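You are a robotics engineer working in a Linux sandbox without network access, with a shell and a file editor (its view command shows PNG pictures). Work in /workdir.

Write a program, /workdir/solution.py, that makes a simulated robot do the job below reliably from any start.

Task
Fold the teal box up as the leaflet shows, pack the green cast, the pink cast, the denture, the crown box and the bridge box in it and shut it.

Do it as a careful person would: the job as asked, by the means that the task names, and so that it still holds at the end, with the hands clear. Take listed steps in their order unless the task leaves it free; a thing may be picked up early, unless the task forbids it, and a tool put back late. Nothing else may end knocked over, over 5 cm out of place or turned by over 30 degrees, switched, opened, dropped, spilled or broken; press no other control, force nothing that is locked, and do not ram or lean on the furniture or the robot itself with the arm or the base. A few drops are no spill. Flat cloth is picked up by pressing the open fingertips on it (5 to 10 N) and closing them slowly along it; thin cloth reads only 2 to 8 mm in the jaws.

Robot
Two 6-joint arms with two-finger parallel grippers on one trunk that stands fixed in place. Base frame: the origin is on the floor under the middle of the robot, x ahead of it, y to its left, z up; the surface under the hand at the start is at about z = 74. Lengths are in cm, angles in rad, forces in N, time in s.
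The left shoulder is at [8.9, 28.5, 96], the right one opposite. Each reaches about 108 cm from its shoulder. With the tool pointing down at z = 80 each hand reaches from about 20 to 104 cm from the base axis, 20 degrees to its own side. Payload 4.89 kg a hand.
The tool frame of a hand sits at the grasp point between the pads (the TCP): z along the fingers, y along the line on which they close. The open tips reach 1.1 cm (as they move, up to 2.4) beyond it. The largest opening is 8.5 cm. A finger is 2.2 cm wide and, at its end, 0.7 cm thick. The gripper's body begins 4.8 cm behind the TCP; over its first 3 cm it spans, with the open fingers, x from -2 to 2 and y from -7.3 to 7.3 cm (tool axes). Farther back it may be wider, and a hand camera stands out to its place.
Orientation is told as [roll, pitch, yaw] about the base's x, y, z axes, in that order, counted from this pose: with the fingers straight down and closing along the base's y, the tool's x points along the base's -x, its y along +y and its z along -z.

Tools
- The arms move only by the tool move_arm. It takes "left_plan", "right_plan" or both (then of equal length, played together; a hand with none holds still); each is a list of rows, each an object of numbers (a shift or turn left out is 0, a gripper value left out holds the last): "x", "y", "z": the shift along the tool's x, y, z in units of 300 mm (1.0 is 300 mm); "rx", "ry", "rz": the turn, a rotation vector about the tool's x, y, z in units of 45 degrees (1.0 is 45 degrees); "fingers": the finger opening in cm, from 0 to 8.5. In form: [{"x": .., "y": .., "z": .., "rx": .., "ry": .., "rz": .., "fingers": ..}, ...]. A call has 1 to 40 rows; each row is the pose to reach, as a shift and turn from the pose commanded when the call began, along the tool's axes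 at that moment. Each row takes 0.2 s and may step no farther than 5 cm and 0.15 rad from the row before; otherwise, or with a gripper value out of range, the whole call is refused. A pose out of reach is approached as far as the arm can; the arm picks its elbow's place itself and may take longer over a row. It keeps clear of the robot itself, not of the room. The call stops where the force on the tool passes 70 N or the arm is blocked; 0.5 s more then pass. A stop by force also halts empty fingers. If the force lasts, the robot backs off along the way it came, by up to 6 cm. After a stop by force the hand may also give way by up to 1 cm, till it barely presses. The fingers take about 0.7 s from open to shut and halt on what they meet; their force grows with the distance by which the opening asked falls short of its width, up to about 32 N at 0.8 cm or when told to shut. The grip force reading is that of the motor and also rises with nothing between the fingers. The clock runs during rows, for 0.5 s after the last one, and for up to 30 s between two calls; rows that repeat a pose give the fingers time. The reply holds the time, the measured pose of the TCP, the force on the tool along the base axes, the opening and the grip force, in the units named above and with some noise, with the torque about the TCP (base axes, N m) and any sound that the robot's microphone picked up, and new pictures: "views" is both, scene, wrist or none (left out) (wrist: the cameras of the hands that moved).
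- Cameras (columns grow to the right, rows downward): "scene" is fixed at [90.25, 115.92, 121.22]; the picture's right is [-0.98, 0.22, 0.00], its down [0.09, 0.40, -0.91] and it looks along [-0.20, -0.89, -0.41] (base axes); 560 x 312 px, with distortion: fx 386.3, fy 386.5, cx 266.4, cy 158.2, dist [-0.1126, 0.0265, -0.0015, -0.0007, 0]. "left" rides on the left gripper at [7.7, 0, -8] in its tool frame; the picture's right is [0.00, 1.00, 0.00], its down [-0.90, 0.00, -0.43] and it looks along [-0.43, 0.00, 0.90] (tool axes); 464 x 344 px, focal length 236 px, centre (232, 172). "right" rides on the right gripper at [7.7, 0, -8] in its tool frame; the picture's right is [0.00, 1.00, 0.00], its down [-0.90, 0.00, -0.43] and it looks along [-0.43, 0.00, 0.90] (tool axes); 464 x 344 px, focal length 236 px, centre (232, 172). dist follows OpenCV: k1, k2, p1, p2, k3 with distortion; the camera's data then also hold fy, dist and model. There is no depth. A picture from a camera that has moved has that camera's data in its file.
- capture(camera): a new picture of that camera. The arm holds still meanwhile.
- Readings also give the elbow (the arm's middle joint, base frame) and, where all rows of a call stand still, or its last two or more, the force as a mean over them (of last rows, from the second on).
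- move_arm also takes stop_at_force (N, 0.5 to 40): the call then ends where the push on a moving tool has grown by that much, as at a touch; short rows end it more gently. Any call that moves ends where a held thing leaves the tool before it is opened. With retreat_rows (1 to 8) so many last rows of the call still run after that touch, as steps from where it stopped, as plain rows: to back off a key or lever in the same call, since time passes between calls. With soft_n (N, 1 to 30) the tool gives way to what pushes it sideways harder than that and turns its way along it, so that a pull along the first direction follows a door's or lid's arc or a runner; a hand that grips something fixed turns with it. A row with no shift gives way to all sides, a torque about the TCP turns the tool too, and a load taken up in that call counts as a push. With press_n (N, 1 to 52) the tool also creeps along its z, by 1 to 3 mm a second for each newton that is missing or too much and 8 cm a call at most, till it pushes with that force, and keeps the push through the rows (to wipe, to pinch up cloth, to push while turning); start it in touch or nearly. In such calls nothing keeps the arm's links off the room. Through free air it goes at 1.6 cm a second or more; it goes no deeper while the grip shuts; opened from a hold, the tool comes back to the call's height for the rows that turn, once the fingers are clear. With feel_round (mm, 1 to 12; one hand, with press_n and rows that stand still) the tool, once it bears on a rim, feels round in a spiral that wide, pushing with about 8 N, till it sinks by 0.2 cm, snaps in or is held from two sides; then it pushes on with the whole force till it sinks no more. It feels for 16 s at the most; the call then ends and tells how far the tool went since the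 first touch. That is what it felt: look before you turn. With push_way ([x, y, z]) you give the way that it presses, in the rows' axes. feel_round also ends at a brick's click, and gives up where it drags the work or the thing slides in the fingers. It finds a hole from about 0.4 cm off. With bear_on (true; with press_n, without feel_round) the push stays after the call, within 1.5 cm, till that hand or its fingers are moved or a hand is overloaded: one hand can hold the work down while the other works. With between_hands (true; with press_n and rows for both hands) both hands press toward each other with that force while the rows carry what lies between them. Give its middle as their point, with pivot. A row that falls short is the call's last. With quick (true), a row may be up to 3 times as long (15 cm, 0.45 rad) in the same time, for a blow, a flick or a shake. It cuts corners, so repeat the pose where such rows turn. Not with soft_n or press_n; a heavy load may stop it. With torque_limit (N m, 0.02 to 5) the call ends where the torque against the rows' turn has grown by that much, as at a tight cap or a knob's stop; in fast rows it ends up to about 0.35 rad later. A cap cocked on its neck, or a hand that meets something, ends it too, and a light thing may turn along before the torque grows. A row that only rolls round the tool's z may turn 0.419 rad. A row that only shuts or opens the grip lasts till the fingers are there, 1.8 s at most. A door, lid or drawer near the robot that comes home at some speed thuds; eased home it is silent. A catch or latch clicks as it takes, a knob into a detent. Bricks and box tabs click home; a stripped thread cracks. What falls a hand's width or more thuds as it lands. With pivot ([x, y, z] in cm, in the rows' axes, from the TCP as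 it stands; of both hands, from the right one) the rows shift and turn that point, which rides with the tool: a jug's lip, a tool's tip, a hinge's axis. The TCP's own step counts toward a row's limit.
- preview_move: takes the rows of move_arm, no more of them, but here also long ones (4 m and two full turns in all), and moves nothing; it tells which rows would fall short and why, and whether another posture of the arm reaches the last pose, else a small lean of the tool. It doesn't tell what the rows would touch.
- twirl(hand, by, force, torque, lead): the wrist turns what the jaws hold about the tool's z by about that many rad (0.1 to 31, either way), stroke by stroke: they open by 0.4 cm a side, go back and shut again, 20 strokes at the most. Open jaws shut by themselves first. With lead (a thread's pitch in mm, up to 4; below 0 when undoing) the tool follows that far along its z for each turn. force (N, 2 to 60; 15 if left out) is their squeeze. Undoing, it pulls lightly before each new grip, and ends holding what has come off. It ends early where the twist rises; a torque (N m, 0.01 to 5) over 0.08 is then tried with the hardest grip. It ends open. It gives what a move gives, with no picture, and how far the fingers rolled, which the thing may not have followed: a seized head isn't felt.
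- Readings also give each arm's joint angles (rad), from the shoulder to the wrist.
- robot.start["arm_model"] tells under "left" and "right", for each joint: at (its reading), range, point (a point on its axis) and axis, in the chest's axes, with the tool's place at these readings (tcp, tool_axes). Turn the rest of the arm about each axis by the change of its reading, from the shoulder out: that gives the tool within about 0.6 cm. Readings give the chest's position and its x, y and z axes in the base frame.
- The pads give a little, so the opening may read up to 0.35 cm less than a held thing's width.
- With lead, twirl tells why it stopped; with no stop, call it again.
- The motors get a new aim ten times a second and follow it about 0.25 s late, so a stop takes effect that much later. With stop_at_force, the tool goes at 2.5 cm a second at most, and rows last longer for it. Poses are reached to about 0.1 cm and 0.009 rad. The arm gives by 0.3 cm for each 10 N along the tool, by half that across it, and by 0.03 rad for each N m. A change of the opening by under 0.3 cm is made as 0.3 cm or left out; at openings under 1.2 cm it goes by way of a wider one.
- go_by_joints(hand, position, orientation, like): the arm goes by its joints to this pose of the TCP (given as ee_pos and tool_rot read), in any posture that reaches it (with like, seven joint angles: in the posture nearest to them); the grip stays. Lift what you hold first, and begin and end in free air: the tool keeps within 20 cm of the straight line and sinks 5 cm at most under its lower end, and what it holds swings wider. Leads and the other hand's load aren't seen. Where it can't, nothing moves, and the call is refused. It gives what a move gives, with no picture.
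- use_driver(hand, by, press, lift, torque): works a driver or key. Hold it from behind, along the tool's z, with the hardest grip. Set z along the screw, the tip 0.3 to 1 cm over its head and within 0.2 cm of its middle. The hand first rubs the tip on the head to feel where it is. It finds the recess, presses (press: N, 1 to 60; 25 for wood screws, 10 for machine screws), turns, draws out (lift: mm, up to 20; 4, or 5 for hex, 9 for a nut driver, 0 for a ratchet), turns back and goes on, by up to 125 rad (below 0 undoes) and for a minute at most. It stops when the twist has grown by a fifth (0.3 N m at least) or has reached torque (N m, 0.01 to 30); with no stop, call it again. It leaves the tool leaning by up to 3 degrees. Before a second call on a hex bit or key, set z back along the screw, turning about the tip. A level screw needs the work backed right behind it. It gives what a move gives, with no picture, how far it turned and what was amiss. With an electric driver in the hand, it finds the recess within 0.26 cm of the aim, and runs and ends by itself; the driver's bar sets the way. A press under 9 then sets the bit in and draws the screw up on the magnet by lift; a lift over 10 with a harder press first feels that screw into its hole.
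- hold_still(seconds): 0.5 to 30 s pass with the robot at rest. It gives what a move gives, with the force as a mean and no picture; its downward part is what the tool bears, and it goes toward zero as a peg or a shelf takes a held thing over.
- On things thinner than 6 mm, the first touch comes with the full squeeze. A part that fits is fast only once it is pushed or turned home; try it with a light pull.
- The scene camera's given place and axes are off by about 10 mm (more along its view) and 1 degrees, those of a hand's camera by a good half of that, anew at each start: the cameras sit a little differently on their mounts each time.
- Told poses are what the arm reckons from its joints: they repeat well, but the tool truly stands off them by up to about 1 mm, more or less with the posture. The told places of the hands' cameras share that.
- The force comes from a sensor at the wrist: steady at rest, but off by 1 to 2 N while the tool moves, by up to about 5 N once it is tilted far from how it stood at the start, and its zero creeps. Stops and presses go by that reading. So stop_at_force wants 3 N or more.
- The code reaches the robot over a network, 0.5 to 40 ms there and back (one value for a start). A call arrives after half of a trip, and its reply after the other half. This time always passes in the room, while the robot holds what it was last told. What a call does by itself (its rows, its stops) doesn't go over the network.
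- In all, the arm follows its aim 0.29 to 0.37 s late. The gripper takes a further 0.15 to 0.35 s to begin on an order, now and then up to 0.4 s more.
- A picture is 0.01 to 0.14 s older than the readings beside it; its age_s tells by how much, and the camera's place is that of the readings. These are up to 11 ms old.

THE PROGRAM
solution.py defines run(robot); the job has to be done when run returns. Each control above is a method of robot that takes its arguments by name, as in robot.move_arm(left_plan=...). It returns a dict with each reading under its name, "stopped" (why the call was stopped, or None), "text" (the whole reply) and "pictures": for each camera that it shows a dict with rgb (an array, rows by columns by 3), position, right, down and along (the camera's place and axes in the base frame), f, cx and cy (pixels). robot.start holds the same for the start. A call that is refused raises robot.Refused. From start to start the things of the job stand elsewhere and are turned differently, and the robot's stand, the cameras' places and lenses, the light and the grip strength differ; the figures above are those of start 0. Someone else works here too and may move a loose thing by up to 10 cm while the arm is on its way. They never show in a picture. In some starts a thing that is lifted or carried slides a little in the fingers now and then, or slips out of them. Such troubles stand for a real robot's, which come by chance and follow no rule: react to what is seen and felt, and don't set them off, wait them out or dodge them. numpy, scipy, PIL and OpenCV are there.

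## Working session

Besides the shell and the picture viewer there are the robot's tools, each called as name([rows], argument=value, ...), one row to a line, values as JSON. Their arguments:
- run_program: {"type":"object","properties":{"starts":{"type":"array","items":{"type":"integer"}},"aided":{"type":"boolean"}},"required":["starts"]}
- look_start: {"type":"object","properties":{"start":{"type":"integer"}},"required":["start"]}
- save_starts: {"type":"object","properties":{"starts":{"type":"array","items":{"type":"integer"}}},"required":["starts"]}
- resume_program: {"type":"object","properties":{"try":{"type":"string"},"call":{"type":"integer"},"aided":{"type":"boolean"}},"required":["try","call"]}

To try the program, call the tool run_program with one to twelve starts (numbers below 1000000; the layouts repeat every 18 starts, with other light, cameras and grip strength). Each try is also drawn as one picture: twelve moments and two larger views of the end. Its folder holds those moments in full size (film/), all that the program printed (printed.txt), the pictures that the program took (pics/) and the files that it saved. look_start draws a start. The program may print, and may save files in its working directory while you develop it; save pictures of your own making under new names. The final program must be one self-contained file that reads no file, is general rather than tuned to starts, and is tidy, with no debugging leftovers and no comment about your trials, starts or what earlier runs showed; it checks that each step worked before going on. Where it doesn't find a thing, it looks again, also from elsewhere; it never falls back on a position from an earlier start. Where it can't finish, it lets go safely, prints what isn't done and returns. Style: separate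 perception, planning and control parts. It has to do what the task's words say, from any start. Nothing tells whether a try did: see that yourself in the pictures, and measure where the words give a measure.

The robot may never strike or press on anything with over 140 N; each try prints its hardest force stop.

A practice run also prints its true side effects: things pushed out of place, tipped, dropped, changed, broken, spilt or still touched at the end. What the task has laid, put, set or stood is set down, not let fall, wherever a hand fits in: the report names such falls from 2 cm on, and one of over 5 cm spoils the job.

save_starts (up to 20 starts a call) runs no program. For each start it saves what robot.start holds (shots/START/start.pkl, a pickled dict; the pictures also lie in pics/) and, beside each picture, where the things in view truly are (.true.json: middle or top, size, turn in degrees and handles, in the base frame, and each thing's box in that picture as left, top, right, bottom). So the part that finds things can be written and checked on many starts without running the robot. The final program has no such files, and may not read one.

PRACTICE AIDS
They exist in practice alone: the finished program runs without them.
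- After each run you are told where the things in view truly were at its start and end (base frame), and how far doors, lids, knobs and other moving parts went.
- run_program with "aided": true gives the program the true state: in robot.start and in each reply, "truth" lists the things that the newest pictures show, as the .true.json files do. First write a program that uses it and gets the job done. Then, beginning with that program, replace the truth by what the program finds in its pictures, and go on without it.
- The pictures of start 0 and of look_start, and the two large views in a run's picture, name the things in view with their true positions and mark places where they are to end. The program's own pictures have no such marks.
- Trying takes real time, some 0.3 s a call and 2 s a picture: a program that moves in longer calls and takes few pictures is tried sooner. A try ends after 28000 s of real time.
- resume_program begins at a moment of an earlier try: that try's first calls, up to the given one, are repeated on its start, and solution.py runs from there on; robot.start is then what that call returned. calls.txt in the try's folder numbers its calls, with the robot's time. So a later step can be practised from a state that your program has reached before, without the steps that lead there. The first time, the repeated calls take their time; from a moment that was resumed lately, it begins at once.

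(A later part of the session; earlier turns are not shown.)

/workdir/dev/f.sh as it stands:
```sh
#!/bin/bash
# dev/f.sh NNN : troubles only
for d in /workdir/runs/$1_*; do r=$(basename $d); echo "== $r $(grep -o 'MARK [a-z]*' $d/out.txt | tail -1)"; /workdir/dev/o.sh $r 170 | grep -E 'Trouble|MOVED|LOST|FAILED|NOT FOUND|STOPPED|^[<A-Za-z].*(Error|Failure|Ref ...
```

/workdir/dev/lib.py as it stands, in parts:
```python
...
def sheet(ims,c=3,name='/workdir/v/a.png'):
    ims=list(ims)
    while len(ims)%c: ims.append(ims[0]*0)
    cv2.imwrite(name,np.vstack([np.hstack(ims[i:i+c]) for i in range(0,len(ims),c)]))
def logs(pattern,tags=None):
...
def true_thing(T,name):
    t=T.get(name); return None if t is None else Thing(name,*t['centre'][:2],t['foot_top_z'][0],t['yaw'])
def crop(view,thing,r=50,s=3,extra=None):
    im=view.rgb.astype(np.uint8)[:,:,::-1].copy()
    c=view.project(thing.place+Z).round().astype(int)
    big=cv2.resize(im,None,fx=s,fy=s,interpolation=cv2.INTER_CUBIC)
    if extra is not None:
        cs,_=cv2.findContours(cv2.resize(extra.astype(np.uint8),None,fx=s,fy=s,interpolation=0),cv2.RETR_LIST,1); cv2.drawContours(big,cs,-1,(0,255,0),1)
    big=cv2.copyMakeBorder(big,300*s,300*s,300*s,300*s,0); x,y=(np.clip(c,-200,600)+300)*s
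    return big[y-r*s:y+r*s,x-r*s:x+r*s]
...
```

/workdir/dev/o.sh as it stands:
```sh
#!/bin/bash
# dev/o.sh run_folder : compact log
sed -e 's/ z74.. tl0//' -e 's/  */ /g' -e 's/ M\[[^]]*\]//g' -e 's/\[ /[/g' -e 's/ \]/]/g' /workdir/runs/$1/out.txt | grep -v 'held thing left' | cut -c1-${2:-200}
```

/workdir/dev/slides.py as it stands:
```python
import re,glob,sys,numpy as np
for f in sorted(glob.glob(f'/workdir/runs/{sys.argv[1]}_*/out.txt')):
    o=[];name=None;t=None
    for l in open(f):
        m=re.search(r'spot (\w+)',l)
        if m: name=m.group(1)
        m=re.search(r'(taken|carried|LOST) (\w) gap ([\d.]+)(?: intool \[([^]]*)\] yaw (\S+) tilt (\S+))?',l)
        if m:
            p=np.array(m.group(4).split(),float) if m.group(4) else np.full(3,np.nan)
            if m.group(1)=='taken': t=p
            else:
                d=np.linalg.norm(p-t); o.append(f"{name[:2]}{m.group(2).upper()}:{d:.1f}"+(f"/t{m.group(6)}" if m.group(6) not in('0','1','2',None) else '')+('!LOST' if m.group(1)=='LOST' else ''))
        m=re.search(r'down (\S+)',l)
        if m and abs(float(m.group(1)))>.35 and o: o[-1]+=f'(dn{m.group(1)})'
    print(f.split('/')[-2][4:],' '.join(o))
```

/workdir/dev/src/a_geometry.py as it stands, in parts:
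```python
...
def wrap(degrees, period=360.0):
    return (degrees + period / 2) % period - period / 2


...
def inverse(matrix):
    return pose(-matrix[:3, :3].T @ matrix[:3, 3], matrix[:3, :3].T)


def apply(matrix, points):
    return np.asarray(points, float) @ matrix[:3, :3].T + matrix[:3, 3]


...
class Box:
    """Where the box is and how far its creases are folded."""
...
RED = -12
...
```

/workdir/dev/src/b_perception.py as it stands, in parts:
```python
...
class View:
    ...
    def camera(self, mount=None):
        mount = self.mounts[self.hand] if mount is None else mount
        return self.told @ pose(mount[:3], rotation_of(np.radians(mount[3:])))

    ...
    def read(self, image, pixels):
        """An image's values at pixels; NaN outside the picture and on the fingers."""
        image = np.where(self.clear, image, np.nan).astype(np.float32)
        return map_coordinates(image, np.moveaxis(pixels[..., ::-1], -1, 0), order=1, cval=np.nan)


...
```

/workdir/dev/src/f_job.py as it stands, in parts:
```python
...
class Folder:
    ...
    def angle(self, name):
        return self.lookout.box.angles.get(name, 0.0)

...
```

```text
truly, at the end (base frame, cm): teal box middle [54.7, -0.3, 74.1], turned -54.0 degrees; green cast middle [57.6, 3.1, 75.6], turned 56.0 degrees; teal box inside top [54.8, -0.2, 74.3], turned -54.0 degrees; pink cast middle [59.8, -2.3, 75.6], turned -75.0 degrees; denture middle [49.7, -0.8, 75.3], turned 125.0 degrees; crown box middle [69.1, -37.0, 75.1], turned -54.0 degrees; bridge box middle [77.0, -28.9, 75.1], turned -144.0 degrees; teal box wall top middle [48.3, -4.9, 79.6], turned to 92.3 degrees (shut 90.0, open 0.0); teal box inner wall middle [48.6, -4.6, 76.9], turned to 86.9 degrees (shut 90.0, open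 0.0); teal box front wall middle [48.0, -5.1, 76.9], turned to 89.5 degrees (shut 90.0, open 0.0); teal box right back ear middle [65.1, -1.0, 76.9], turned to 85.7 degrees (shut 90.0, open 0.0); teal box right side middle [60.3, -8.1, 76.9], turned to 89.7 degrees (shut 90.0, open 0.0); teal box left back ear middle [57.2, 9.9, 76.9], turned to 86.1 degrees (shut 90.0, open 0.0); teal box left side middle [49.0, 7.6, 76.9], turned to 90.0 degrees (shut 90.0, open 0.0); teal box back wall middle [63.0, 5.8, 75.8], turned to 37.5 degrees (shut 90.0, open 0.0); teal box lid middle [69.7, 10.7, 82.2], turned to -0.0 degrees (shut 90.0, open 0.0)
truly, parts that move: teal box left lid wing turns from 90 (shut) to 0 (open) degrees: 0 at the start, 0 to 119.2 on the way, 52.9 at the end; teal box left back ear turns from 90 (shut) to 0 (open) degrees: 0 at the start, -65.9 to 147.7 on the way, 86.1 at the end; teal box inner wall turns from 90 (shut) to 0 (open) degrees: -0 at the start, -0 to 108.7 on the way, 86.9 at the end; teal box lid turns from 90 (shut) to 0 (open) degrees: -0 at the start, -0.1 to 7.8 on the way, -0 at the end; teal box left side turns from 90 (shut) to 0 (open) degrees: 0 at the start, 0 to 157.1 on the way, 90 at the end; teal box back wall turns from 90 (shut) to 0 (open) degrees: -0 at the start, -0.1 to 88.3 on the way, 37.5 at the end; teal box wall top turns from 90 (shut) to 0 (open) degrees: -0 at the start, -0 to 98.4 on the way, 92.3 at the end; teal box lid flap turns from 90 (shut) to 0 (open) degrees: 0 at the start, 0 to 109.6 on the way, 52 at the end

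start 124: the program ran to its end; ended at 851 s after 393 calls; force stops 0; side effects: none; picture: runs/057_start124/film.png
truly, at the start (base frame, cm): teal box middle [65.3, 19.3, 74.1], turned -22.0 degrees; green cast middle [90.5, 57.6, 75.3], turned 100.0 degrees; teal box inside top [65.3, 19.5, 74.3], turned -22.0 degrees; pink cast middle [109.5, 57.4, 75.3], turned 163.0 degrees; denture middle [62.8, -9.1, 75.0], turned -154.0 degrees; crown box middle [78.0, -5.4, 75.1], turned -56.0 degrees; bridge box middle [41.4, 0.6, 75.1], turned -70.0 degrees; teal box inner wall middle [59.0, 3.5, 74.1], turned to -0.0 degrees (shut 90.0, open 0.0); teal box wall top middle [60.1, 6.3, 74.1], turned to -0.0 degrees (shut 90.0, open 0.0); teal box left lid wing middle [62.7, 43.6, 74.1], turned to 0.0 degrees (shut 90.0, open 0.0); teal box front wall middle [61.2, 9.2, 74.1], turned to -0.0 degrees (shut 90.0, open 0.0); teal box left back ear middle [57.7, 33.9, 74.1], turned to 0.0 degrees (shut 90.0, open 0.0); teal box lid middle [73.1, 39.1, 74.1], turned to -0.0 degrees (shut 90.0, open 0.0); teal box lid flap middle [76.8, 48.4, 74.1], turned to 0.0 degrees (shut 90.0, open 0.0); teal box right front ear middle [72.8, 4.7, 74.1], turned to -0.0 degrees (shut 90.0, open 0.0); teal box left front ear middle [49.8, 13.9, 74.1], turned to -0.0 degrees (shut 90.0, open 0.0)
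truly, at the end (base frame, cm): teal box left lid wing middle [47.9, 12.8, 77.7], turned to 88.2 degrees (shut 90.0, open 0.0); teal box right lid wing middle [56.9, -3.4, 77.7], turned to 88.1 degrees (shut 90.0, open 0.0); teal box left side middle [47.4, 13.0, 76.9], turned to 90.0 degrees (shut 90.0, open 0.0); teal box right side middle [56.8, -3.9, 76.9], turned to 90.0 degrees (shut 90.0, open 0.0); teal box lid middle [52.8, 4.9, 79.8], turned to 91.1 degrees (shut 90.0, open 0.0); teal box wall top middle [45.3, 0.7, 79.6], turned to 90.8 degrees (shut 90.0, open 0.0); teal box back wall middle [59.4, 8.6, 76.9], turned to 87.6 degrees (shut 90.0, open 0.0); teal box lid flap middle [46.0, 1.1, 77.7], turned to 88.5 degrees (shut 90.0, open 0.0); teal box inner wall middle [45.6, 0.9, 76.9], turned to 88.4 degrees (shut 90.0, open 0.0); teal box front wall middle [45.0, 0.6, 76.9], turned to 89.5 degrees (shut 90.0, open 0.0)
truly, parts that move: teal box inner wall turns from 90 (shut) to 0 (open) degrees: -0 at the start, -0 to 108.9 on the way, 88.4 at the end; teal box wall top turns from 90 (shut) to 0 (open) degrees: -0 at the start, -0 to 98.2 on the way, 90.8 at the end; teal box left lid wing turns from 90 (shut) to 0 (open) degrees: 0 at the start, 0 to 119 on the way, 88.2 at the end; teal box front wall turns from 90 (shut) to 0 (open) degrees: -0 at the start, -0 to 90.8 on the way, 89.5 at the end; teal box left back ear turns from 90 (shut) to 0 (open) degrees: 0 at the start, -65.4 to 147.2 on the way, 89.5 at the end; teal box lid turns from 90 (shut) to 0 (open) degrees: -0 at the start, -0.1 to 91.1 on the way, 91.1 at the end; teal box lid flap turns from 90 (shut) to 0 (open) degrees: 0 at the start, 0 to 108.9 on the way, 88.5 at the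 end; teal box right front ear turns from 90 (shut) to 0 (open) degrees: -0 at the start, -65.6 to 144.7 on the way, 89.6 at the end

start 128: the program ran to its end; ended at 931 s after 436 calls; force stops 0; side effects: none; picture: runs/057_start128/film.png
truly, at the start (base frame, cm): teal box middle [81.5, 36.2, 74.1], turned 167.0 degrees; green cast middle [107.4, 47.9, 75.3], turned 115.0 degrees; teal box inside top [81.4, 36.0, 74.3], turned 167.0 degrees; pink cast middle [101.0, 66.1, 75.3], turned -6.0 degrees; denture middle [59.1, 0.6, 75.0], turned 17.0 degrees; crown box middle [80.6, -10.5, 75.1], turned 133.0 degrees; bridge box middle [43.9, 4.3, 75.1], turned 37.0 degrees; teal box right front ear middle [71.8, 49.5, 74.1], turned to -0.0 degrees (shut 90.0, open 0.0); teal box right side middle [69.4, 39.0, 74.1], turned to 0.0 degrees (shut 90.0, open 0.0); teal box front wall middle [83.9, 46.8, 74.1], turned to -0.0 degrees (shut 90.0, open 0.0); teal box wall top middle [84.6, 49.8, 74.1], turned to -0.0 degrees (shut 90.0, open 0.0); teal box right back ear middle [66.9, 28.5, 74.1], turned to 0.0 degrees (shut 90.0, open 0.0); teal box inner wall middle [85.3, 52.8, 74.1], turned to -0.0 degrees (shut 90.0, open 0.0); teal box right lid wing middle [65.5, 17.6, 74.1], turned to 0.0 degrees (shut 90.0, open 0.0); teal box lid flap middle [74.4, 5.7, 74.1], turned to 0.0 degrees (shut 90.0, open 0.0); teal box back wall middle [79.0, 25.5, 74.1], turned to -0.0 degrees (shut 90.0, open 0.0)
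truly, at the end (base frame, cm): teal box left lid wing middle [48.7, 11.9, 77.8], turned to 88.2 degrees (shut 90.0, open 0.0); teal box right lid wing middle [60.5, -2.4, 77.8], turned to 88.2 degrees (shut 90.0, open 0.0); teal box left side middle [48.2, 12.0, 76.9], turned to 90.3 degrees (shut 90.0, open 0.0); teal box right side middle [60.5, -2.9, 76.9], turned to 90.3 degrees (shut 90.0, open 0.0); teal box lid middle [54.9, 5.0, 79.9], turned to 90.6 degrees (shut 90.0, open 0.0); teal box wall top middle [48.3, -0.5, 79.7], turned to 89.7 degrees (shut 90.0, open 0.0); teal box back wall middle [60.7, 9.8, 76.9], turned to 87.5 degrees (shut 90.0, open 0.0); teal box inner wall middle [48.6, -0.2, 76.9], turned to 89.6 degrees (shut 90.0, open 0.0); teal box front wall middle [48.0, -0.7, 76.9], turned to 89.5 degrees (shut 90.0, open 0.0)
truly, parts that move: teal box right front ear turns from 90 (shut) to 0 (open) degrees: -0 at the start, -67.3 to 143.4 on the way, 89.6 at the end; teal box right side turns from 90 (shut) to 0 (open) degrees: 0 at the start, 0 to 157.6 on the way, 90.3 at the end; teal box front wall turns from 90 (shut) to 0 (open) degrees: -0 at the start, -0 to 90.7 on the way, 89.5 at the end; teal box wall top turns from 90 (shut) to 0 (open) degrees: -0 at the start, -0 to 98.5 on the way, 89.7 at the end; teal box right back ear turns from 90 (shut) to 0 (open) degrees: 0 at the start, -67.3 to 148.6 on the way, 89.5 at the end; teal box inner wall turns from 90 (shut) to 0 (open) degrees: -0 at the start, -0 to 108.8 on the way, 89.6 at the end; teal box right lid wing turns from 90 (shut) to 0 (open) degrees: 0 at the start, -1.1 to 109.6 on the way, 88.2 at the end; teal box lid flap turns from 90 (shut) to 0 (open) degrees: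 0 at the start, -0.2 to 108.5 on the way, 88.9 at the end

start 129: the program ran to its end; ended at 966 s after 437 calls; force stops 0; side effects: none; picture: runs/057_start129/film.png
truly, at the start (base frame, cm): teal box middle [78.9, 26.2, 74.1], turned -40.0 degrees; green cast middle [110.9, 46.4, 75.3], turned 27.0 degrees; teal box inside top [79.0, 26.3, 74.3], turned -40.0 degrees; pink cast middle [104.7, 57.2, 75.3], turned -163.0 degrees; denture middle [59.4, -16.8, 75.0], turned 34.0 degrees; crown box middle [47.0, -1.3, 75.1], turned -102.0 degrees; bridge box middle [51.7, 16.2, 75.1], turned -173.0 degrees; teal box inner wall middle [68.0, 13.0, 74.1], turned to -0.0 degrees (shut 90.0, open 0.0); teal box left front ear middle [62.5, 25.8, 74.1], turned to -0.0 degrees (shut 90.0, open 0.0); teal box left side middle [69.3, 34.1, 74.1], turned to 0.0 degrees (shut 90.0, open 0.0); teal box wall top middle [69.9, 15.4, 74.1], turned to -0.0 degrees (shut 90.0, open 0.0); teal box front wall middle [71.9, 17.7, 74.1], turned to -0.0 degrees (shut 90.0, open 0.0); teal box left back ear middle [76.2, 42.4, 74.1], turned to 0.0 degrees (shut 90.0, open 0.0); teal box right front ear middle [81.6, 10.0, 74.1], turned to -0.0 degrees (shut 90.0, open 0.0); leaflet middle [95.3, -4.2, 87.3], turned -132.0 degrees; teal box back wall middle [85.8, 34.6, 74.1], turned to -0.0 degrees (shut 90.0, open 0.0)
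truly, at the end (base frame, cm): teal box left lid wing middle [49.3, 7.5, 77.8], turned to 88.1 degrees (shut 90.0, open 0.0); teal box right lid wing middle [59.4, -8.0, 77.8], turned to 88.2 degrees (shut 90.0, open 0.0); teal box left side middle [48.8, 7.7, 76.9], turned to 90.0 degrees (shut 90.0, open 0.0); teal box right side middle [59.4, -8.5, 76.9], turned to 90.0 degrees (shut 90.0, open 0.0); teal box lid middle [54.7, 0.0, 79.9], turned to 90.7 degrees (shut 90.0, open 0.0); teal box wall top middle [47.5, -4.7, 79.6], turned to 90.9 degrees (shut 90.0, open 0.0); teal box back wall middle [61.0, 4.1, 76.9], turned to 87.6 degrees (shut 90.0, open 0.0); teal box lid flap middle [48.2, -4.2, 77.8], turned to 88.8 degrees (shut 90.0, open 0.0); teal box inner wall middle [47.8, -4.5, 76.9], turned to 88.4 degrees (shut 90.0, open 0.0); teal box front wall middle [47.2, -4.9, 76.9], turned to 89.5 degrees (shut 90.0, open 0.0); leaflet middle [95.3, -4.2, 87.3], turned -132.0 degrees
truly, parts that move: teal box inner wall turns from 90 (shut) to 0 (open) degrees: -0 at the start, -0 to 108.9 on the way, 88.4 at the end; teal box left front ear turns from 90 (shut) to 0 (open) degrees: -0 at the start, -62.8 to 145.5 on the way, 89.6 at the end; teal box left side turns from 90 (shut) to 0 (open) degrees: 0 at the start, 0 to 156.2 on the way, 90 at the end; teal box wall top turns from 90 (shut) to 0 (open) degrees: -0 at the start, -0 to 98.4 on the way, 90.9 at the end; teal box front wall turns from 90 (shut) to 0 (open) degrees: -0 at the start, -0 to 90.9 on the way, 89.5 at the end; teal box left back ear turns from 90 (shut) to 0 (open) degrees: 0 at the start, -62.8 to 148.9 on the way, 89.5 at the end; teal box right front ear turns from 90 (shut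) to 0 (open) degrees: -0 at the start, -63.5 to 143.6 on the way, 89.6 at the end; teal box back wall turns from 90 (shut) to 0 (open) degrees: -0 at the start, -0 to 90.4 on the way, 87.6 at the end

start 131: the program ran to its end; ended at 902 s after 412 calls; force stops 0; side effects: none; picture: runs/057_start131/film.png
truly, at the start (base frame, cm): teal box middle [75.3, 18.6, 74.1], turned -29.0 degrees; green cast middle [103.9, 54.7, 75.3], turned -34.0 degrees; teal box inside top [75.4, 18.7, 74.3], turned -29.0 degrees; pink cast middle [107.3, 44.4, 75.3], turned -143.0 degrees; denture middle [69.1, -11.9, 75.0], turned -35.0 degrees; crown box middle [52.7, 10.1, 75.1], turned -156.0 degrees; bridge box middle [50.0, -2.8, 75.1], turned -149.0 degrees; teal box left lid wing middle [76.1, 43.0, 74.1], turned to 0.0 degrees (shut 90.0, open 0.0); teal box left back ear middle [69.8, 34.0, 74.1], turned to 0.0 degrees (shut 90.0, open 0.0); teal box left side middle [64.5, 24.7, 74.1], turned to 0.0 degrees (shut 90.0, open 0.0); teal box lid middle [85.8, 37.1, 74.1], turned to 0.0 degrees (shut 90.0, open 0.0); teal box back wall middle [80.7, 28.1, 74.1], turned to -0.0 degrees (shut 90.0, open 0.0); teal box inner wall middle [66.9, 3.7, 74.1], turned to -0.0 degrees (shut 90.0, open 0.0); teal box wall top middle [68.4, 6.4, 74.1], turned to -0.0 degrees (shut 90.0, open 0.0); teal box lid flap middle [90.7, 45.8, 74.1], turned to 0.0 degrees (shut 90.0, open 0.0); teal box front wall middle [69.9, 9.0, 74.1], turned to -0.0 degrees (shut 90.0, open 0.0)
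truly, at the end (base frame, cm): teal box left lid wing middle [49.2, 8.0, 77.7], turned to 88.2 degrees (shut 90.0, open 0.0); teal box right lid wing middle [59.9, -7.1, 77.7], turned to 88.2 degrees (shut 90.0, open 0.0); teal box left side middle [48.7, 8.2, 76.9], turned to 90.0 degrees (shut 90.0, open 0.0); teal box right side middle [59.8, -7.6, 76.9], turned to 90.2 degrees (shut 90.0, open 0.0); teal box lid middle [54.9, 0.7, 79.8], turned to 90.9 degrees (shut 90.0, open 0.0); teal box wall top middle [47.8, -4.3, 79.6], turned to 90.6 degrees (shut 90.0, open 0.0); teal box back wall middle [61.0, 5.0, 76.9], turned to 87.6 degrees (shut 90.0, open 0.0); teal box lid flap middle [48.5, -3.8, 77.7], turned to 88.6 degrees (shut 90.0, open 0.0); teal box inner wall middle [48.2, -4.0, 76.9], turned to 88.7 degrees (shut 90.0, open 0.0); teal box front wall middle [47.6, -4.4, 76.9], turned to 89.5 degrees (shut 90.0, open 0.0)
truly, parts that move: teal box left lid wing turns from 90 (shut) to 0 (open) degrees: 0 at the start, 0 to 118.9 on the way, 88.2 at the end; teal box left back ear turns from 90 (shut) to 0 (open) degrees: 0 at the start, -66.3 to 149.5 on the way, 89.5 at the end; teal box left side turns from 90 (shut) to 0 (open) degrees: 0 at the start, 0 to 157.2 on the way, 90 at the end; teal box lid turns from 90 (shut) to 0 (open) degrees: 0 at the start, -0.1 to 90.9 on the way, 90.9 at the end; teal box back wall turns from 90 (shut) to 0 (open) degrees: -0 at the start, -0 to 90.4 on the way, 87.6 at the end; teal box inner wall turns from 90 (shut) to 0 (open) degrees: -0 at the start, -0 to 109 on the way, 88.7 at the end; teal box wall top turns from 90 (shut) to 0 (open) degrees: -0 at the start, -0 to 98.5 on the way, 90.6 at the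 end; teal box lid flap turns from 90 (shut) to 0 (open) degrees: 0 at the start, 0 to 108.9 on the way, 88.6 at the end

start 132: the program ran to its end; ended at 1044 s after 491 calls; force stops 0; side effects: none; picture: runs/057_start132/film.png
truly, at the start (base frame, cm): teal box middle [83.1, 30.0, 74.1], turned 148.0 degrees; green cast middle [111.5, 49.6, 75.3], turned 36.0 degrees; teal box inside top [83.1, 29.9, 74.3], turned 148.0 degrees; pink cast middle [106.8, 60.3, 75.3], turned 71.0 degrees; denture middle [64.3, -11.4, 75.0], turned 49.0 degrees; crown box middle [45.4, 8.5, 75.1], turned 133.0 degrees; bridge box middle [48.6, -0.4, 75.1], turned 35.0 degrees; teal box right front ear middle [78.2, 45.7, 74.1], turned to -0.0 degrees (shut 90.0, open 0.0); teal box right side middle [72.6, 36.5, 74.1], turned to 0.0 degrees (shut 90.0, open 0.0); teal box lid flap middle [66.8, 3.4, 74.1], turned to 0.0 degrees (shut 90.0, open 0.0); teal box right back ear middle [66.9, 27.4, 74.1], turned to 0.0 degrees (shut 90.0, open 0.0); teal box lid middle [72.0, 11.9, 74.1], turned to 0.0 degrees (shut 90.0, open 0.0); teal box right lid wing middle [62.2, 17.5, 74.1], turned to 0.0 degrees (shut 90.0, open 0.0); teal box front wall middle [88.9, 39.3, 74.1], turned to -0.0 degrees (shut 90.0, open 0.0); teal box left lid wing middle [81.4, 5.6, 74.1], turned to 0.0 degrees (shut 90.0, open 0.0); teal box wall top middle [90.5, 42.0, 74.1], turned to -0.0 degrees (shut 90.0, open 0.0)
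truly, at the end (base frame, cm): teal box left lid wing middle [49.5, 7.8, 77.7], turned to 88.1 degrees (shut 90.0, open 0.0); teal box right lid wing middle [60.3, -7.3, 77.7], turned to 88.1 degrees (shut 90.0, open 0.0); teal box left side middle [49.0, 7.9, 76.9], turned to 90.0 degrees (shut 90.0, open 0.0); teal box right side middle [60.2, -7.8, 76.9], turned to 90.0 degrees (shut 90.0, open 0.0); teal box lid middle [55.2, 0.5, 79.8], turned to 91.0 degrees (shut 90.0, open 0.0); teal box wall top middle [48.2, -4.5, 79.6], turned to 91.0 degrees (shut 90.0, open 0.0); teal box back wall middle [61.3, 4.9, 76.9], turned to 87.6 degrees (shut 90.0, open 0.0); teal box lid flap middle [48.9, -4.0, 77.7], turned to 88.6 degrees (shut 90.0, open 0.0); teal box inner wall middle [48.5, -4.3, 76.9], turned to 88.2 degrees (shut 90.0, open 0.0); teal box front wall middle [47.9, -4.7, 76.9], turned to 89.5 degrees (shut 90.0, open 0.0)
truly, parts that move: teal box right front ear turns from 90 (shut) to 0 (open) degrees: -0 at the start, -66.2 to 145.4 on the way, 89.6 at the end; teal box right side turns from 90 (shut) to 0 (open) degrees: 0 at the start, 0 to 157.2 on the way, 90 at the end; teal box lid flap turns from 90 (shut) to 0 (open) degrees: 0 at the start, 0 to 110.4 on the way, 88.6 at the end; teal box right back ear turns from 90 (shut) to 0 (open) degrees: 0 at the start, -66.2 to 147.1 on the way, 89.5 at the end; teal box lid turns from 90 (shut) to 0 (open) degrees: 0 at the start, -0.1 to 91 on the way, 91 at the end; teal box right lid wing turns from 90 (shut) to 0 (open) degrees: 0 at the start, -0.6 to 110.3 on the way, 88.1 at the end; teal box front wall turns from 90 (shut) to 0 (open) degrees: -0 at the start, -0 to 90.8 on the way,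 89.5 at the end; teal box left lid wing turns from 90 (shut) to 0 (open) degrees: 0 at the start, 0 to 119.2 on the way, 88.1 at the end

start 133: the program ran to its end; ended at 938 s after 435 calls; force stops 0; side effects: none; picture: runs/057_start133/film.png
truly, at the start (base frame, cm): teal box middle [73.6, 23.9, 74.1], turned -64.0 degrees; green cast middle [97.5, 57.7, 75.3], turned 9.0 degrees; teal box inside top [73.7, 24.0, 74.3], turned -64.0 degrees; pink cast middle [105.0, 49.7, 75.3], turned -164.0 degrees; denture middle [50.1, -5.4, 75.0], turned 131.0 degrees; crown box middle [48.4, 13.1, 75.1], turned -121.0 degrees; bridge box middle [62.7, -3.7, 75.1], turned -34.0 degrees; teal box right front ear middle [69.2, 8.1, 74.1], turned to -0.0 degrees (shut 90.0, open 0.0); teal box inner wall middle [58.2, 16.5, 74.1], turned to -0.0 degrees (shut 90.0, open 0.0); teal box wall top middle [60.9, 17.8, 74.1], turned to -0.0 degrees (shut 90.0, open 0.0); teal box left front ear middle [58.5, 30.4, 74.1], turned to -0.0 degrees (shut 90.0, open 0.0); teal box front wall middle [63.7, 19.2, 74.1], turned to -0.0 degrees (shut 90.0, open 0.0); teal box left side middle [68.2, 35.1, 74.1], turned to 0.0 degrees (shut 90.0, open 0.0); teal box right side middle [78.9, 12.7, 74.1], turned to 0.0 degrees (shut 90.0, open 0.0); teal box left back ear middle [77.9, 39.7, 74.1], turned to 0.0 degrees (shut 90.0, open 0.0)
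truly, at the end (base frame, cm): teal box left lid wing middle [49.4, 8.3, 77.7], turned to 88.2 degrees (shut 90.0, open 0.0); teal box right lid wing middle [60.2, -6.8, 77.7], turned to 88.2 degrees (shut 90.0, open 0.0); teal box left side middle [48.9, 8.4, 76.9], turned to 90.3 degrees (shut 90.0, open 0.0); teal box right side middle [60.1, -7.3, 76.9], turned to 90.3 degrees (shut 90.0, open 0.0); teal box lid middle [55.1, 1.0, 79.8], turned to 91.0 degrees (shut 90.0, open 0.0); teal box wall top middle [48.1, -4.0, 79.7], turned to 90.1 degrees (shut 90.0, open 0.0); teal box back wall middle [61.2, 5.3, 76.9], turned to 87.6 degrees (shut 90.0, open 0.0); teal box lid flap middle [48.8, -3.5, 77.7], turned to 88.6 degrees (shut 90.0, open 0.0); teal box inner wall middle [48.4, -3.8, 76.9], turned to 89.2 degrees (shut 90.0, open 0.0); teal box front wall middle [47.8, -4.2, 76.9], turned to 89.5 degrees (shut 90.0, open 0.0)
truly, parts that move: teal box right front ear turns from 90 (shut) to 0 (open) degrees: -0 at the start, -67.1 to 144.3 on the way, 89.6 at the end; teal box inner wall turns from 90 (shut) to 0 (open) degrees: -0 at the start, -0 to 108.7 on the way, 89.2 at the end; teal box wall top turns from 90 (shut) to 0 (open) degrees: -0 at the start, -0 to 98.5 on the way, 90.1 at the end; teal box left front ear turns from 90 (shut) to 0 (open) degrees: -0 at the start, -66.5 to 144.3 on the way, 89.6 at the end; teal box front wall turns from 90 (shut) to 0 (open) degrees: -0 at the start, -0 to 90.7 on the way, 89.5 at the end; teal box left side turns from 90 (shut) to 0 (open) degrees: 0 at the start, 0 to 157.3 on the way, 90.3 at the end; teal box right side turns from 90 (shut) to 0 (open) degrees: 0 at the start, 0 to 157.5 on the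 way, 90.3 at the end; teal box left back ear turns from 90 (shut) to 0 (open) degrees: 0 at the start, -66.5 to 147.7 on the way, 89.5 at the end

start 134: the program ran to its end; ended at 926 s after 406 calls; force stops 0; side effects: none; picture: runs/057_start134/film.png
truly, at the start (base frame, cm): teal box middle [74.7, 27.1, 74.1], turned -48.0 degrees; green cast middle [98.0, 60.3, 75.3], turned -131.0 degrees; teal box inside top [74.9, 27.2, 74.3], turned -48.0 degrees; pink cast middle [112.3, 45.9, 75.3], turned 90.0 degrees; denture middle [54.0, -12.4, 75.0], turned -65.0 degrees; crown box middle [51.7, 16.1, 75.1], turned 149.0 degrees; bridge box middle [54.8, 0.1, 75.1], turned 150.0 degrees; teal box left front ear middle [58.4, 29.0, 74.1], turned to -0.0 degrees (shut 90.0, open 0.0); teal box inner wall middle [62.2, 15.6, 74.1], turned to -0.0 degrees (shut 90.0, open 0.0); teal box left side middle [66.3, 36.3, 74.1], turned to -0.0 degrees (shut 90.0, open 0.0); teal box wall top middle [64.4, 17.7, 74.1], turned to -0.0 degrees (shut 90.0, open 0.0); teal box right front ear middle [75.2, 10.7, 74.1], turned to -0.0 degrees (shut 90.0, open 0.0); teal box front wall middle [66.7, 19.7, 74.1], turned to -0.0 degrees (shut 90.0, open 0.0); teal box left back ear middle [74.3, 43.5, 74.1], turned to 0.0 degrees (shut 90.0, open 0.0)
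truly, at the end (base frame, cm): teal box left lid wing middle [49.2, 7.4, 77.8], turned to 88.2 degrees (shut 90.0, open 0.0); teal box right lid wing middle [60.0, -7.6, 77.8], turned to 88.2 degrees (shut 90.0, open 0.0); teal box left side middle [48.7, 7.5, 76.9], turned to 90.1 degrees (shut 90.0, open 0.0); teal box right side middle [60.0, -8.1, 76.9], turned to 90.1 degrees (shut 90.0, open 0.0); teal box lid middle [54.9, 0.1, 79.9], turned to 90.7 degrees (shut 90.0, open 0.0); teal box wall top middle [48.0, -4.9, 79.6], turned to 91.1 degrees (shut 90.0, open 0.0); teal box back wall middle [61.0, 4.5, 76.9], turned to 87.6 degrees (shut 90.0, open 0.0); teal box lid flap middle [48.7, -4.4, 77.8], turned to 88.8 degrees (shut 90.0, open 0.0); teal box inner wall middle [48.3, -4.7, 76.9], turned to 88.2 degrees (shut 90.0, open 0.0); teal box front wall middle [47.7, -5.1, 76.9], turned to 89.5 degrees (shut 90.0, open 0.0)
truly, parts that move: teal box left front ear turns from 90 (shut) to 0 (open) degrees: -0 at the start, -64.2 to 144.6 on the way, 89.6 at the end; teal box inner wall turns from 90 (shut) to 0 (open) degrees: -0 at the start, -0 to 108.7 on the way, 88.2 at the end; teal box left side turns from 90 (shut) to 0 (open) degrees: -0 at the start, -0 to 156.6 on the way, 90.1 at the end; teal box wall top turns from 90 (shut) to 0 (open) degrees: -0 at the start, -0 to 98.5 on the way, 91.1 at the end; teal box right front ear turns from 90 (shut) to 0 (open) degrees: -0 at the start, -65.9 to 143 on the way, 89.6 at the end; teal box front wall turns from 90 (shut) to 0 (open) degrees: -0 at the start, -0 to 90.8 on the way, 89.5 at the end; teal box left back ear turns from 90 (shut) to 0 (open) degrees: 0 at the start, -64.2 to 147.4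 on the way, 89.5 at the end; teal box back wall turns from 90 (shut) to 0 (open) degrees: -0 at the start, -0 to 90.2 on the way, 87.6 at the end

start 136: the program ran to its end; ended at 894 s after 413 calls; force stops 0; side effects: none; picture: runs/057_start136/film.png
truly, at the start (base frame, cm): teal box middle [76.0, 34.3, 74.1], turned -15.0 degrees; green cast middle [106.1, 68.1, 75.3], turned 134.0 degrees; teal box inside top [76.0, 34.5, 74.3], turned -15.0 degrees; pink cast middle [107.3, 48.9, 75.3], turned -176.0 degrees; denture middle [67.4, -4.4, 75.0], turned -79.0 degrees; crown box middle [46.0, 8.7, 75.1], turned 37.0 degrees; bridge box middle [53.0, 3.4, 75.1], turned 97.0 degrees; teal box left back ear middle [66.7, 47.9, 74.1], turned to 0.0 degrees (shut 90.0, open 0.0); teal box left side middle [64.0, 37.5, 74.1], turned to 0.0 degrees (shut 90.0, open 0.0); teal box left lid wing middle [70.6, 58.1, 74.1], turned to 0.0 degrees (shut 90.0, open 0.0); teal box inner wall middle [71.6, 17.8, 74.1], turned to -0.0 degrees (shut 90.0, open 0.0); teal box wall top middle [72.4, 20.8, 74.1], turned to -0.0 degrees (shut 90.0, open 0.0); teal box left front ear middle [61.3, 27.1, 74.1], turned to -0.0 degrees (shut 90.0, open 0.0); teal box back wall middle [78.8, 44.9, 74.1], turned to -0.0 degrees (shut 90.0, open 0.0); teal box lid middle [81.4, 54.9, 74.1], turned to -0.0 degrees (shut 90.0, open 0.0); teal box front wall middle [73.2, 23.7, 74.1], turned to -0.0 degrees (shut 90.0, open 0.0)
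truly, at the end (base frame, cm): teal box left lid wing middle [48.6, 22.0, 77.7], turned to 88.1 degrees (shut 90.0, open 0.0); teal box right lid wing middle [57.9, 6.0, 77.7], turned to 88.1 degrees (shut 90.0, open 0.0); teal box left side middle [48.1, 22.2, 76.9], turned to 89.9 degrees (shut 90.0, open 0.0); teal box right side middle [57.8, 5.5, 76.9], turned to 89.8 degrees (shut 90.0, open 0.0); teal box lid middle [53.6, 14.2, 79.8], turned to 91.0 degrees (shut 90.0, open 0.0); teal box wall top middle [46.1, 9.9, 79.6], turned to 91.5 degrees (shut 90.0, open 0.0); teal box back wall middle [60.1, 18.0, 76.9], turned to 87.6 degrees (shut 90.0, open 0.0); teal box lid flap middle [46.9, 10.3, 77.7], turned to 88.6 degrees (shut 90.0, open 0.0); teal box inner wall middle [46.5, 10.1, 76.9], turned to 87.7 degrees (shut 90.0, open 0.0); teal box front wall middle [45.8, 9.7, 76.9], turned to 89.5 degrees (shut 90.0, open 0.0); leaflet middle [94.9, 11.9, 87.3], turned -133.0 degrees
truly, parts that move: teal box left back ear turns from 90 (shut) to 0 (open) degrees: 0 at the start, -65.8 to 146.2 on the way, 89.5 at the end; teal box left side turns from 90 (shut) to 0 (open) degrees: 0 at the start, 0 to 157.1 on the way, 89.9 at the end; teal box left lid wing turns from 90 (shut) to 0 (open) degrees: 0 at the start, 0 to 119.3 on the way, 88.1 at the end; teal box inner wall turns from 90 (shut) to 0 (open) degrees: -0 at the start, -0 to 109 on the way, 87.7 at the end; teal box wall top turns from 90 (shut) to 0 (open) degrees: -0 at the start, -0 to 98.3 on the way, 91.5 at the end; teal box left front ear turns from 90 (shut) to 0 (open) degrees: -0 at the start, -65.8 to 145.3 on the way, 89.6 at the end; teal box back wall turns from 90 (shut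) to 0 (open) degrees: -0 at the start, -0 to 90.4 on the way, 87.6 at the end; teal box lid turns from 90 (shut) to 0 (open) degrees: -0 at the start, -0.3 to 91 on the way, 91 at the end
```

```bash
cd /workdir; dev/f.sh 057 8; dev/o.sh 057_start121 150 | tail -42
```

```text
== 057_start107 MARK shut
 MOVED 26 bridge box [43.8 5.4 75.1] [39.2 1.7 75.1] tilt 0 hand 10
[29 t=58] TAKE FAILED 6.21 [-0. -0.02 0.]
== 057_start109 MARK shut
 MOVED 338 pink cast [82. -11.1 75.3] [89.5 -9.5 75.3] tilt 0 hand 11
[341 t=738] TAKE FAILED 7.49 [0.02 0. -0.02]
== 057_start117 MARK shut
 MOVED 87 green cast [97.1 59.7 75.3] [99.2 54. 75.3] tilt 0 hand 9
 MOVED 88 green cast [99.2 54. 75.3] [100.9 53.2 75.3] tilt 0 hand 8
[90 t=186] TAKE FAILED 8.47 [0.05 0.03 0.01]
== 057_start121 MARK flap
 MOVED 112 pink cast [89.1 50.6 75.3] [86.6 44.8 75.3] tilt 0 hand 6
[114 t=245] LOST l gap 0.00 intool [3.42 3.03 3.71] yaw 172 tilt 0
 MOVED 367 denture [85. -20.9 75.] [74.2 -13.4 75.] tilt 0 hand 7
[369 t=818] LOST r gap 0.00 intool [-3.92 -3.66 4.3] yaw -92 tilt 0
 MOVED 378 denture [74.3 -13.4 75.] [51.2 -2.9 75.3] tilt 0 hand 9
[380 t=839] LOST r gap 0.00 intool [-0.26 -2.49 8.84] yaw -92 tilt 0
<run_path>.Failure: the denture could not be set aside
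== 057_start124 MARK shut
== 057_start128 MARK shut
== 057_start129 MARK shut
 MOVED 101 pink cast [89.6 50.5 75.3] [89.2 48.8 75.3] tilt 0 hand 8
[103 t=221] LOST l gap 0.00 intool [-5.05 4.95 3.65] yaw -20 tilt 0
 MOVED 110 pink cast [89.2 48.8 75.3] [83.3 45.7 75.3] tilt 0 hand 7
[112 t=236] TAKE FAILED 7.49 [0.02 0.02 0.03]
== 057_start131 MARK shut
 MOVED 117 pink cast [90.3 43.6 75.3] [86.4 50.2 75.3] tilt 0 hand 11
 MOVED 118 pink cast [86.4 50.2 75.3] [85.6 51.7 75.3] tilt 0 hand 11
[120 t=262] TAKE FAILED 8.53 [-0.01 -0.01 -0.02]
== 057_start132 MARK shut
 MOVED 36 bridge box [48.6 -0.4 75.1] [51.4 4.9 75.1] tilt 0 hand 10
 MOVED 37 bridge box [51.4 4.9 75.1] [52.8 7.6 75.1] tilt 0 hand 9
[39 t=83] TAKE FAILED 6.24 [-0.02 0.01 0.06]
 MOVED 161 green cast [112.7 49.7 75.3] [92.8 43.8 75.3] tilt 0 hand 5
 MOVED 162 green cast [92.8 43.8 75.3] [94.4 43.7 75.3] tilt 0 hand 7
[163 t=322] LOST l gap 0.00 intool [2.97 0.23 5.98] yaw 43 tilt 0
== 057_start133 MARK shut
 MOVED 39 denture [50.2 -5.4 75.] [66.8 -16.8 75.] tilt 0 hand 7
[41 t=89] LOST r gap 0.00 intool [3.73 5.18 3.22] yaw -91 tilt 0
 MOVED 110 green cast [88.9 51. 75.3] [87.3 46.2 75.3] tilt 0 hand 5
[112 t=231] LOST l gap 0.00 intool [-2.08 2.57 3.68] yaw 177 tilt 0
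 MOVED 362 denture [85.1 -20.9 75.] [85.7 -14.9 75.] tilt 0 hand 10
[365 t=782] TAKE FAILED 8.52 [-0. -0.07 -0.04]
== 057_start134 MARK shut
 MOVED 100 green cast [89.5 50.8 75.3] [72.8 7.7 75.6] tilt 0 hand 6
[102 t=226] LOST l gap 0.00 intool [2.35 3.34 3.75] yaw 4 tilt 0
== 057_start136 MARK shut
[354 t=785] taken r gap 5.00 intool [0.05 -0.06 2.16] yaw -180 tilt 0
[355 t=792] carried r gap 5.00 intool [0.01 -0.08 2.58] yaw 180 tilt 0
 stayed mm 0.11
[357 t=796] down 0.40
[361 t=801] spot green cast 1v true 57.6,3.2,74.3,56 tilt 0 err 0.01,-0.10,-0 m0.05 inbox -0.02,-0.01,-0 mis 0.13
[361 t=801] spot pink cast 1v true 59.8,-2.3,74.3,-75 tilt 0 err 0.10,-0.09,0 m0.08 inbox -0.05,-0.01,-0 mis 0.08
[363 t=805] spot denture 1v true 84.9,-20.9,74.0,127 tilt 0 err 0.23,0.06,-1 m0.07
[366 t=812] taken r gap 6.25 intool [-1.06 0.04 1.77] yaw -89 tilt 0
 MOVED 367 denture [85. -20.9 75.] [74.2 -13.4 75.] tilt 0 hand 7
[369 t=818] LOST r gap 0.00 intool [-3.92 -3.66 4.3] yaw -92 tilt 0
[372 t=822] spot denture 1v true 74.2,-13.4,74.0,122 tilt 0 err 0.19,0.09,1 m0.08
[374 t=824] spot denture 1v true 74.2,-13.4,74.0,122 tilt 0 err 0.15,0.10,1 m0.07
[377 t=830] taken r gap 6.25 intool [-1.07 -0.05 1.75] yaw -91 tilt 0
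 MOVED 378 denture [74.3 -13.4 75.] [51.2 -2.9 75.3] tilt 0 hand 9
[380 t=839] LOST r gap 0.00 intool [-0.26 -2.49 8.84] yaw -92 tilt 0
[383 t=843] spot denture 1v true 51.2,-2.9,74.3,124 tilt 0 err 0.49,0.29,-1 m0.15 inbox -2.60,0.88,-2 mis 2.58
[385 t=845] spot denture 1v true 51.2,-2.9,74.3,124 tilt 0 err 0.65,0.46,2 m0.22 inbox -2.60,0.88,-2 mis 2.61
[388 t=852] taken r gap 6.25 intool [-0.37 -0.05 1.76] yaw -92 tilt 0
[389 t=859] carried r gap 6.25 intool [-0.46 -0.06 1.82] yaw -92 tilt 0
[391 t=863] down 0.02
[395 t=868] spot green cast 1v true 57.6,3.1,74.3,56 tilt 0 err 0.24,0.20,-2 m0.09 inbox -0.10,-0.06,-0 mis 0.33
[395 t=868] spot pink cast 1v true 59.8,-2.3,74.3,-75 tilt 0 err 0.23,0.11,0 m0.09 inbox -0.05,-0.01,-0 mis 0.27
[395 t=868] spot denture 1v true 49.7,-0.8,74.3,125 tilt 0 err 0.09,-0.86,-118 m0.24 inbox -0.02,0.85,-1 mis 1.10
Traceback (most recent call last):
 File "solution.py", line 2403, in run
 try: main(job,st['tag'] if st else None)
 ~~~~^^^^^^^^^^^^^^^^^^^^^^^^^^^^^^^
 File "solution.py", line 2413, in main
 for n,f in S[names.index(tag)+1 if tag else 0:names.index(CFG.get('last','shut'))+1]: f(); mark(job,n)
 ~^^
 File "solution.py", line 2410, in <lambda>
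 ('packed',lambda:job.pack()),('shut',F.shut)]
 ~~~~~~~~^^
 File "solution.py", line 2242, in pack
 self.carrier.pack(self.unpacked()[0])
 ~~~~~~~~~~~~~~~~~^^^^^^^^^^^^^^^^^^^^
 File "solution.py", line 1765, in pack
 self.park(name, [self.lookout.box])
 ~~~~~~~~~^^^^^^^^^^^^^^^^^^^^^^^^^^
 File "solution.py", line 1756, in park
 raise Failure(f"the {name} could not be set aside")
<run_path>.Failure: the denture could not be set aside
```

```bash
cd /workdir && for r in 121 129 132 133 134; do echo == $r; sed -e 's/  */ /g' runs/057_start$r/out.txt | grep -B4 -A1 'LOST' | grep -v MOVED | cut -c1-140; done; python3 dev/slides.py 057 | tail -30
```

```text
== 121
[108 t=234] spot pink cast 1v true 89.1,50.5,74.0,-71 tilt 0 err 0.06,0.23,-1 m0.07
[111 t=241] taken l gap 5.00 intool [-0.1 -0.13 2.18] yaw -180 tilt 0
 STOPPED 112 stopped in row 8 (left hand): the held thing left the tool; the commanded pose is now the measured one
[114 t=245] LOST l gap 0.00 intool [3.42 3.03 3.71] yaw 172 tilt 0
[117 t=249] spot pink cast 1v true 86.6,44.8,74.0,-80 tilt 0 err 0.12,0.21,0 m0.07
--
[363 t=805] spot denture 1v true 84.9,-20.9,74.0,127 tilt 0 err 0.23,0.06,-1 m0.07
[366 t=812] taken r gap 6.25 intool [-1.06 0.04 1.77] yaw -89 tilt 0
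 STOPPED 367 stopped in row 15 (right hand): the held thing left the tool; the commanded pose is now the measured one
[369 t=818] LOST r gap 0.00 intool [-3.92 -3.66 4.3 ] yaw -92 tilt 0
[372 t=822] spot denture 1v true 74.2,-13.4,74.0,122 tilt 0 err 0.19,0.09,1 m0.08
[374 t=824] spot denture 1v true 74.2,-13.4,74.0,122 tilt 0 err 0.15,0.10,1 m0.07
[377 t=830] taken r gap 6.25 intool [-1.07 -0.05 1.75] yaw -91 tilt 0
 STOPPED 378 stopped in row 32 (right hand): the held thing left the tool; the commanded pose is now the measured one
[380 t=839] LOST r gap 0.00 intool [-0.26 -2.49 8.84] yaw -92 tilt 0
[383 t=843] spot denture 1v true 51.2,-2.9,74.3,124 tilt 0 err 0.49,0.29,-1 m0.15 inbox -2.60,0.88,-2 mis 2.58
== 129
[97 t=211] spot pink cast 1v true 89.6,50.4,74.0,-177 tilt 0 err -0.18,-0.11,2 m0.06
[100 t=217] taken l gap 5.04 intool [-0.2 0.16 2.14] yaw -1 tilt 0
 STOPPED 101 stopped in row 5 (left hand): the held thing left the tool; the commanded pose is now the measured one
[103 t=221] LOST l gap 0.00 intool [-5.05 4.95 3.65] yaw -20 tilt 0
[106 t=225] spot pink cast 1v true 89.2,48.8,74.0,174 tilt 0 err -0.14,-0.20,0 m0.06
== 132
[160 t=313] taken l gap 4.49 intool [0.77 0.15 3.45] yaw 27 tilt 0
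 STOPPED 161 stopped in row 31 (left hand): the held thing left the tool; the commanded pose is now the measured one
[163 t=322] LOST l gap 0.00 intool [2.97 0.23 5.98] yaw 43 tilt 0
[166 t=326] spot green cast 1v true 94.4,43.7,74.0,38 tilt 0 err 0.22,0.21,-0 m0.06
== 133
[35 t=74] spot denture 1v true 50.1,-5.4,74.0,131 tilt 0 err 0.04,0.00,1 m0.06
[38 t=81] taken r gap 6.24 intool [-1.24 -0. 1.76] yaw -90 tilt 0
 STOPPED 39 stopped in row 26 (right hand): the held thing left the tool; the commanded pose is now the measured one
[41 t=89] LOST r gap 0.00 intool [3.73 5.18 3.22] yaw -91 tilt 0
[44 t=93] spot denture 1v true 66.8,-16.8,74.0,123 tilt 0 err -0.03,-0.04,0 m0.06
--
[106 t=221] spot green cast 1v true 88.9,51.0,74.0,3 tilt 0 err 0.05,0.14,0 m0.06
[109 t=228] taken l gap 5.00 intool [ 0.02 -0.11 2.23] yaw -180 tilt 0
 STOPPED 110 stopped in row 7 (left hand): the held thing left the tool; the commanded pose is now the measured one
[112 t=231] LOST l gap 0.00 intool [-2.08 2.57 3.68] yaw 177 tilt 0
[115 t=235] spot green cast 1v true 87.2,47.0,74.0,6 tilt 0 err 0.02,0.09,0 m0.08
== 134
[96 t=213] spot green cast 1v true 89.6,50.8,74.0,-137 tilt 0 err -0.15,-0.20,0 m0.07
[99 t=220] taken l gap 5.03 intool [-0.13 0.14 2.19] yaw -0 tilt 0
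 STOPPED 100 stopped in row 20 (left hand): the held thing left the tool; the commanded pose is now the measured one
[102 t=226] LOST l gap 0.00 intool [2.35 3.34 3.75] yaw 4 tilt 0
[105 t=230] spot green cast 1v true 72.8,7.7,74.3,126 tilt 0 err -0.10,0.12,0 m0.07
start107 brR:0.0 crR:0.1 deR:0.1 piL:0.0 piL:0.0 grL:0.1 grL:0.1 grR:0.0 grR:0.1 piR:0.1 deR:0.1 crR:0.1 brR:0.1
start109 crR:0.1 brR:0.1 deR:0.1 grL:0.1 grL:0.1 piL:0.1 piL:0.0 piR:0.1 grR:0.1 piR:0.1 piR:0.1 deR:0.1 deR:0.1 crR:0.0 brR:0.1
start117 crR:0.1 deR:0.1 brR:0.1 grL:0.2 grL:0.1 piL:0.1 piL:0.1 grR:0.0 piR:0.1 deR:0.1 crR:0.1 brR:0.1
start121 crR:0.1 deR:0.1 brR:0.1 piL:0.1 piL:5.0!LOST piL:0.1 grL:0.1 grL:0.2 grR:0.1 grR:0.0 piR:0.4(dn0.40) deR:5.3!LOST deR:7.5!LOST deR:0.1
start124 brR:0.0 deR:0.0 crR:0.1 grL:0.1 piL:0.1 piL:0.1 grR:0.1 piR:0.0 deR:0.0 deR:0.1 crR:0.1 brR:0.1
start128 brR:0.0 deR:0.1 crR:0.1 piL:0.1 piL:0.0 grL:0.0 grL:0.1 grR:0.0 piR:0.0 deR:0.1 crR:0.1 brR:0.0
start129 brR:0.1 crR:0.0 deR:0.0 piL:1.0(dn0.50) piL:7.0!LOST piL:0.5(dn0.43) grL:0.0 grL:0.2 grR:0.1 grR:0.1 grR:0.1 piR:0.1 deR:0.1 crR:0.1 brR:0.0
start131 crR:0.0 brR:0.1 deR:0.1 grL:0.1 grL:0.2 piL:0.1 piL:0.1 piR:0.1 grR:0.1 piR:0.1 deR:0.1 crR:0.1 brR:0.1
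start132 crR:0.1 brR:0.1 deR:0.1 piL:0.1 piL:0.2 grL:3.4!LOST grL:0.1 grL:0.1 grR:0.1 grR:0.1 piR:0.1 deR:0.1 deR:0.1 crR:0.1 brR:0.5(dn0.52)
start133 crR:0.1 deR:7.3!LOST deR:0.0 brR:0.1 grL:0.1 grL:3.7!LOST grL:0.1 piL:0.0 piL:0.1 piR:0.1 grR:0.1 piR:0.1 deR:0.1 crR:0.1 brR:0.0
start134 crR:0.1 deR:0.1 brR:0.1 grL:0.6 grL:4.3!LOST grR:0.1 piL:0.1 piL:0.2 grR:0.1 piR:0.0 deR:0.0 crR:0.6(dn0.61) brR:0.6(dn0.57)
start136 crR:0.4(dn0.44) brR:0.1 deR:0.1 piL:0.0 piL:0.1 grL:0.1 grL:0.1 grR:0.1 piR:0.0 deR:0.1 crR:0.1 brR:0.1
```

```bash
cd /workdir/dev && cat > w4.py <<'E'
exec(open('/workdir/dev/lib.py').read())
D=[d for d in logs('057_start121',['spot']) if d['name']=='denture'][-3:]
ims=[]
for d in D:
    v=d['V'][0]; t=true_thing(d['T'],'denture')
    col=(np.abs(v.tint) > 0.11) & (np.abs(wrap(np.angle(v.tint, deg=True) - RED)) < 24)
    ims+=[crop(v,t,50,4),crop(v,t,50,4,col)]
    print(apply(inverse(Box(**d['box']).frame),v.camera()[:3,3]))
sheet(ims[::2]+ims[1::2],3)
E
python3 w4.py
```

```text
[ -2.44 -12.23  28.75]
[ -0.27 -12.59  21.72]
[ 0.25 -6.46 27.66]
```

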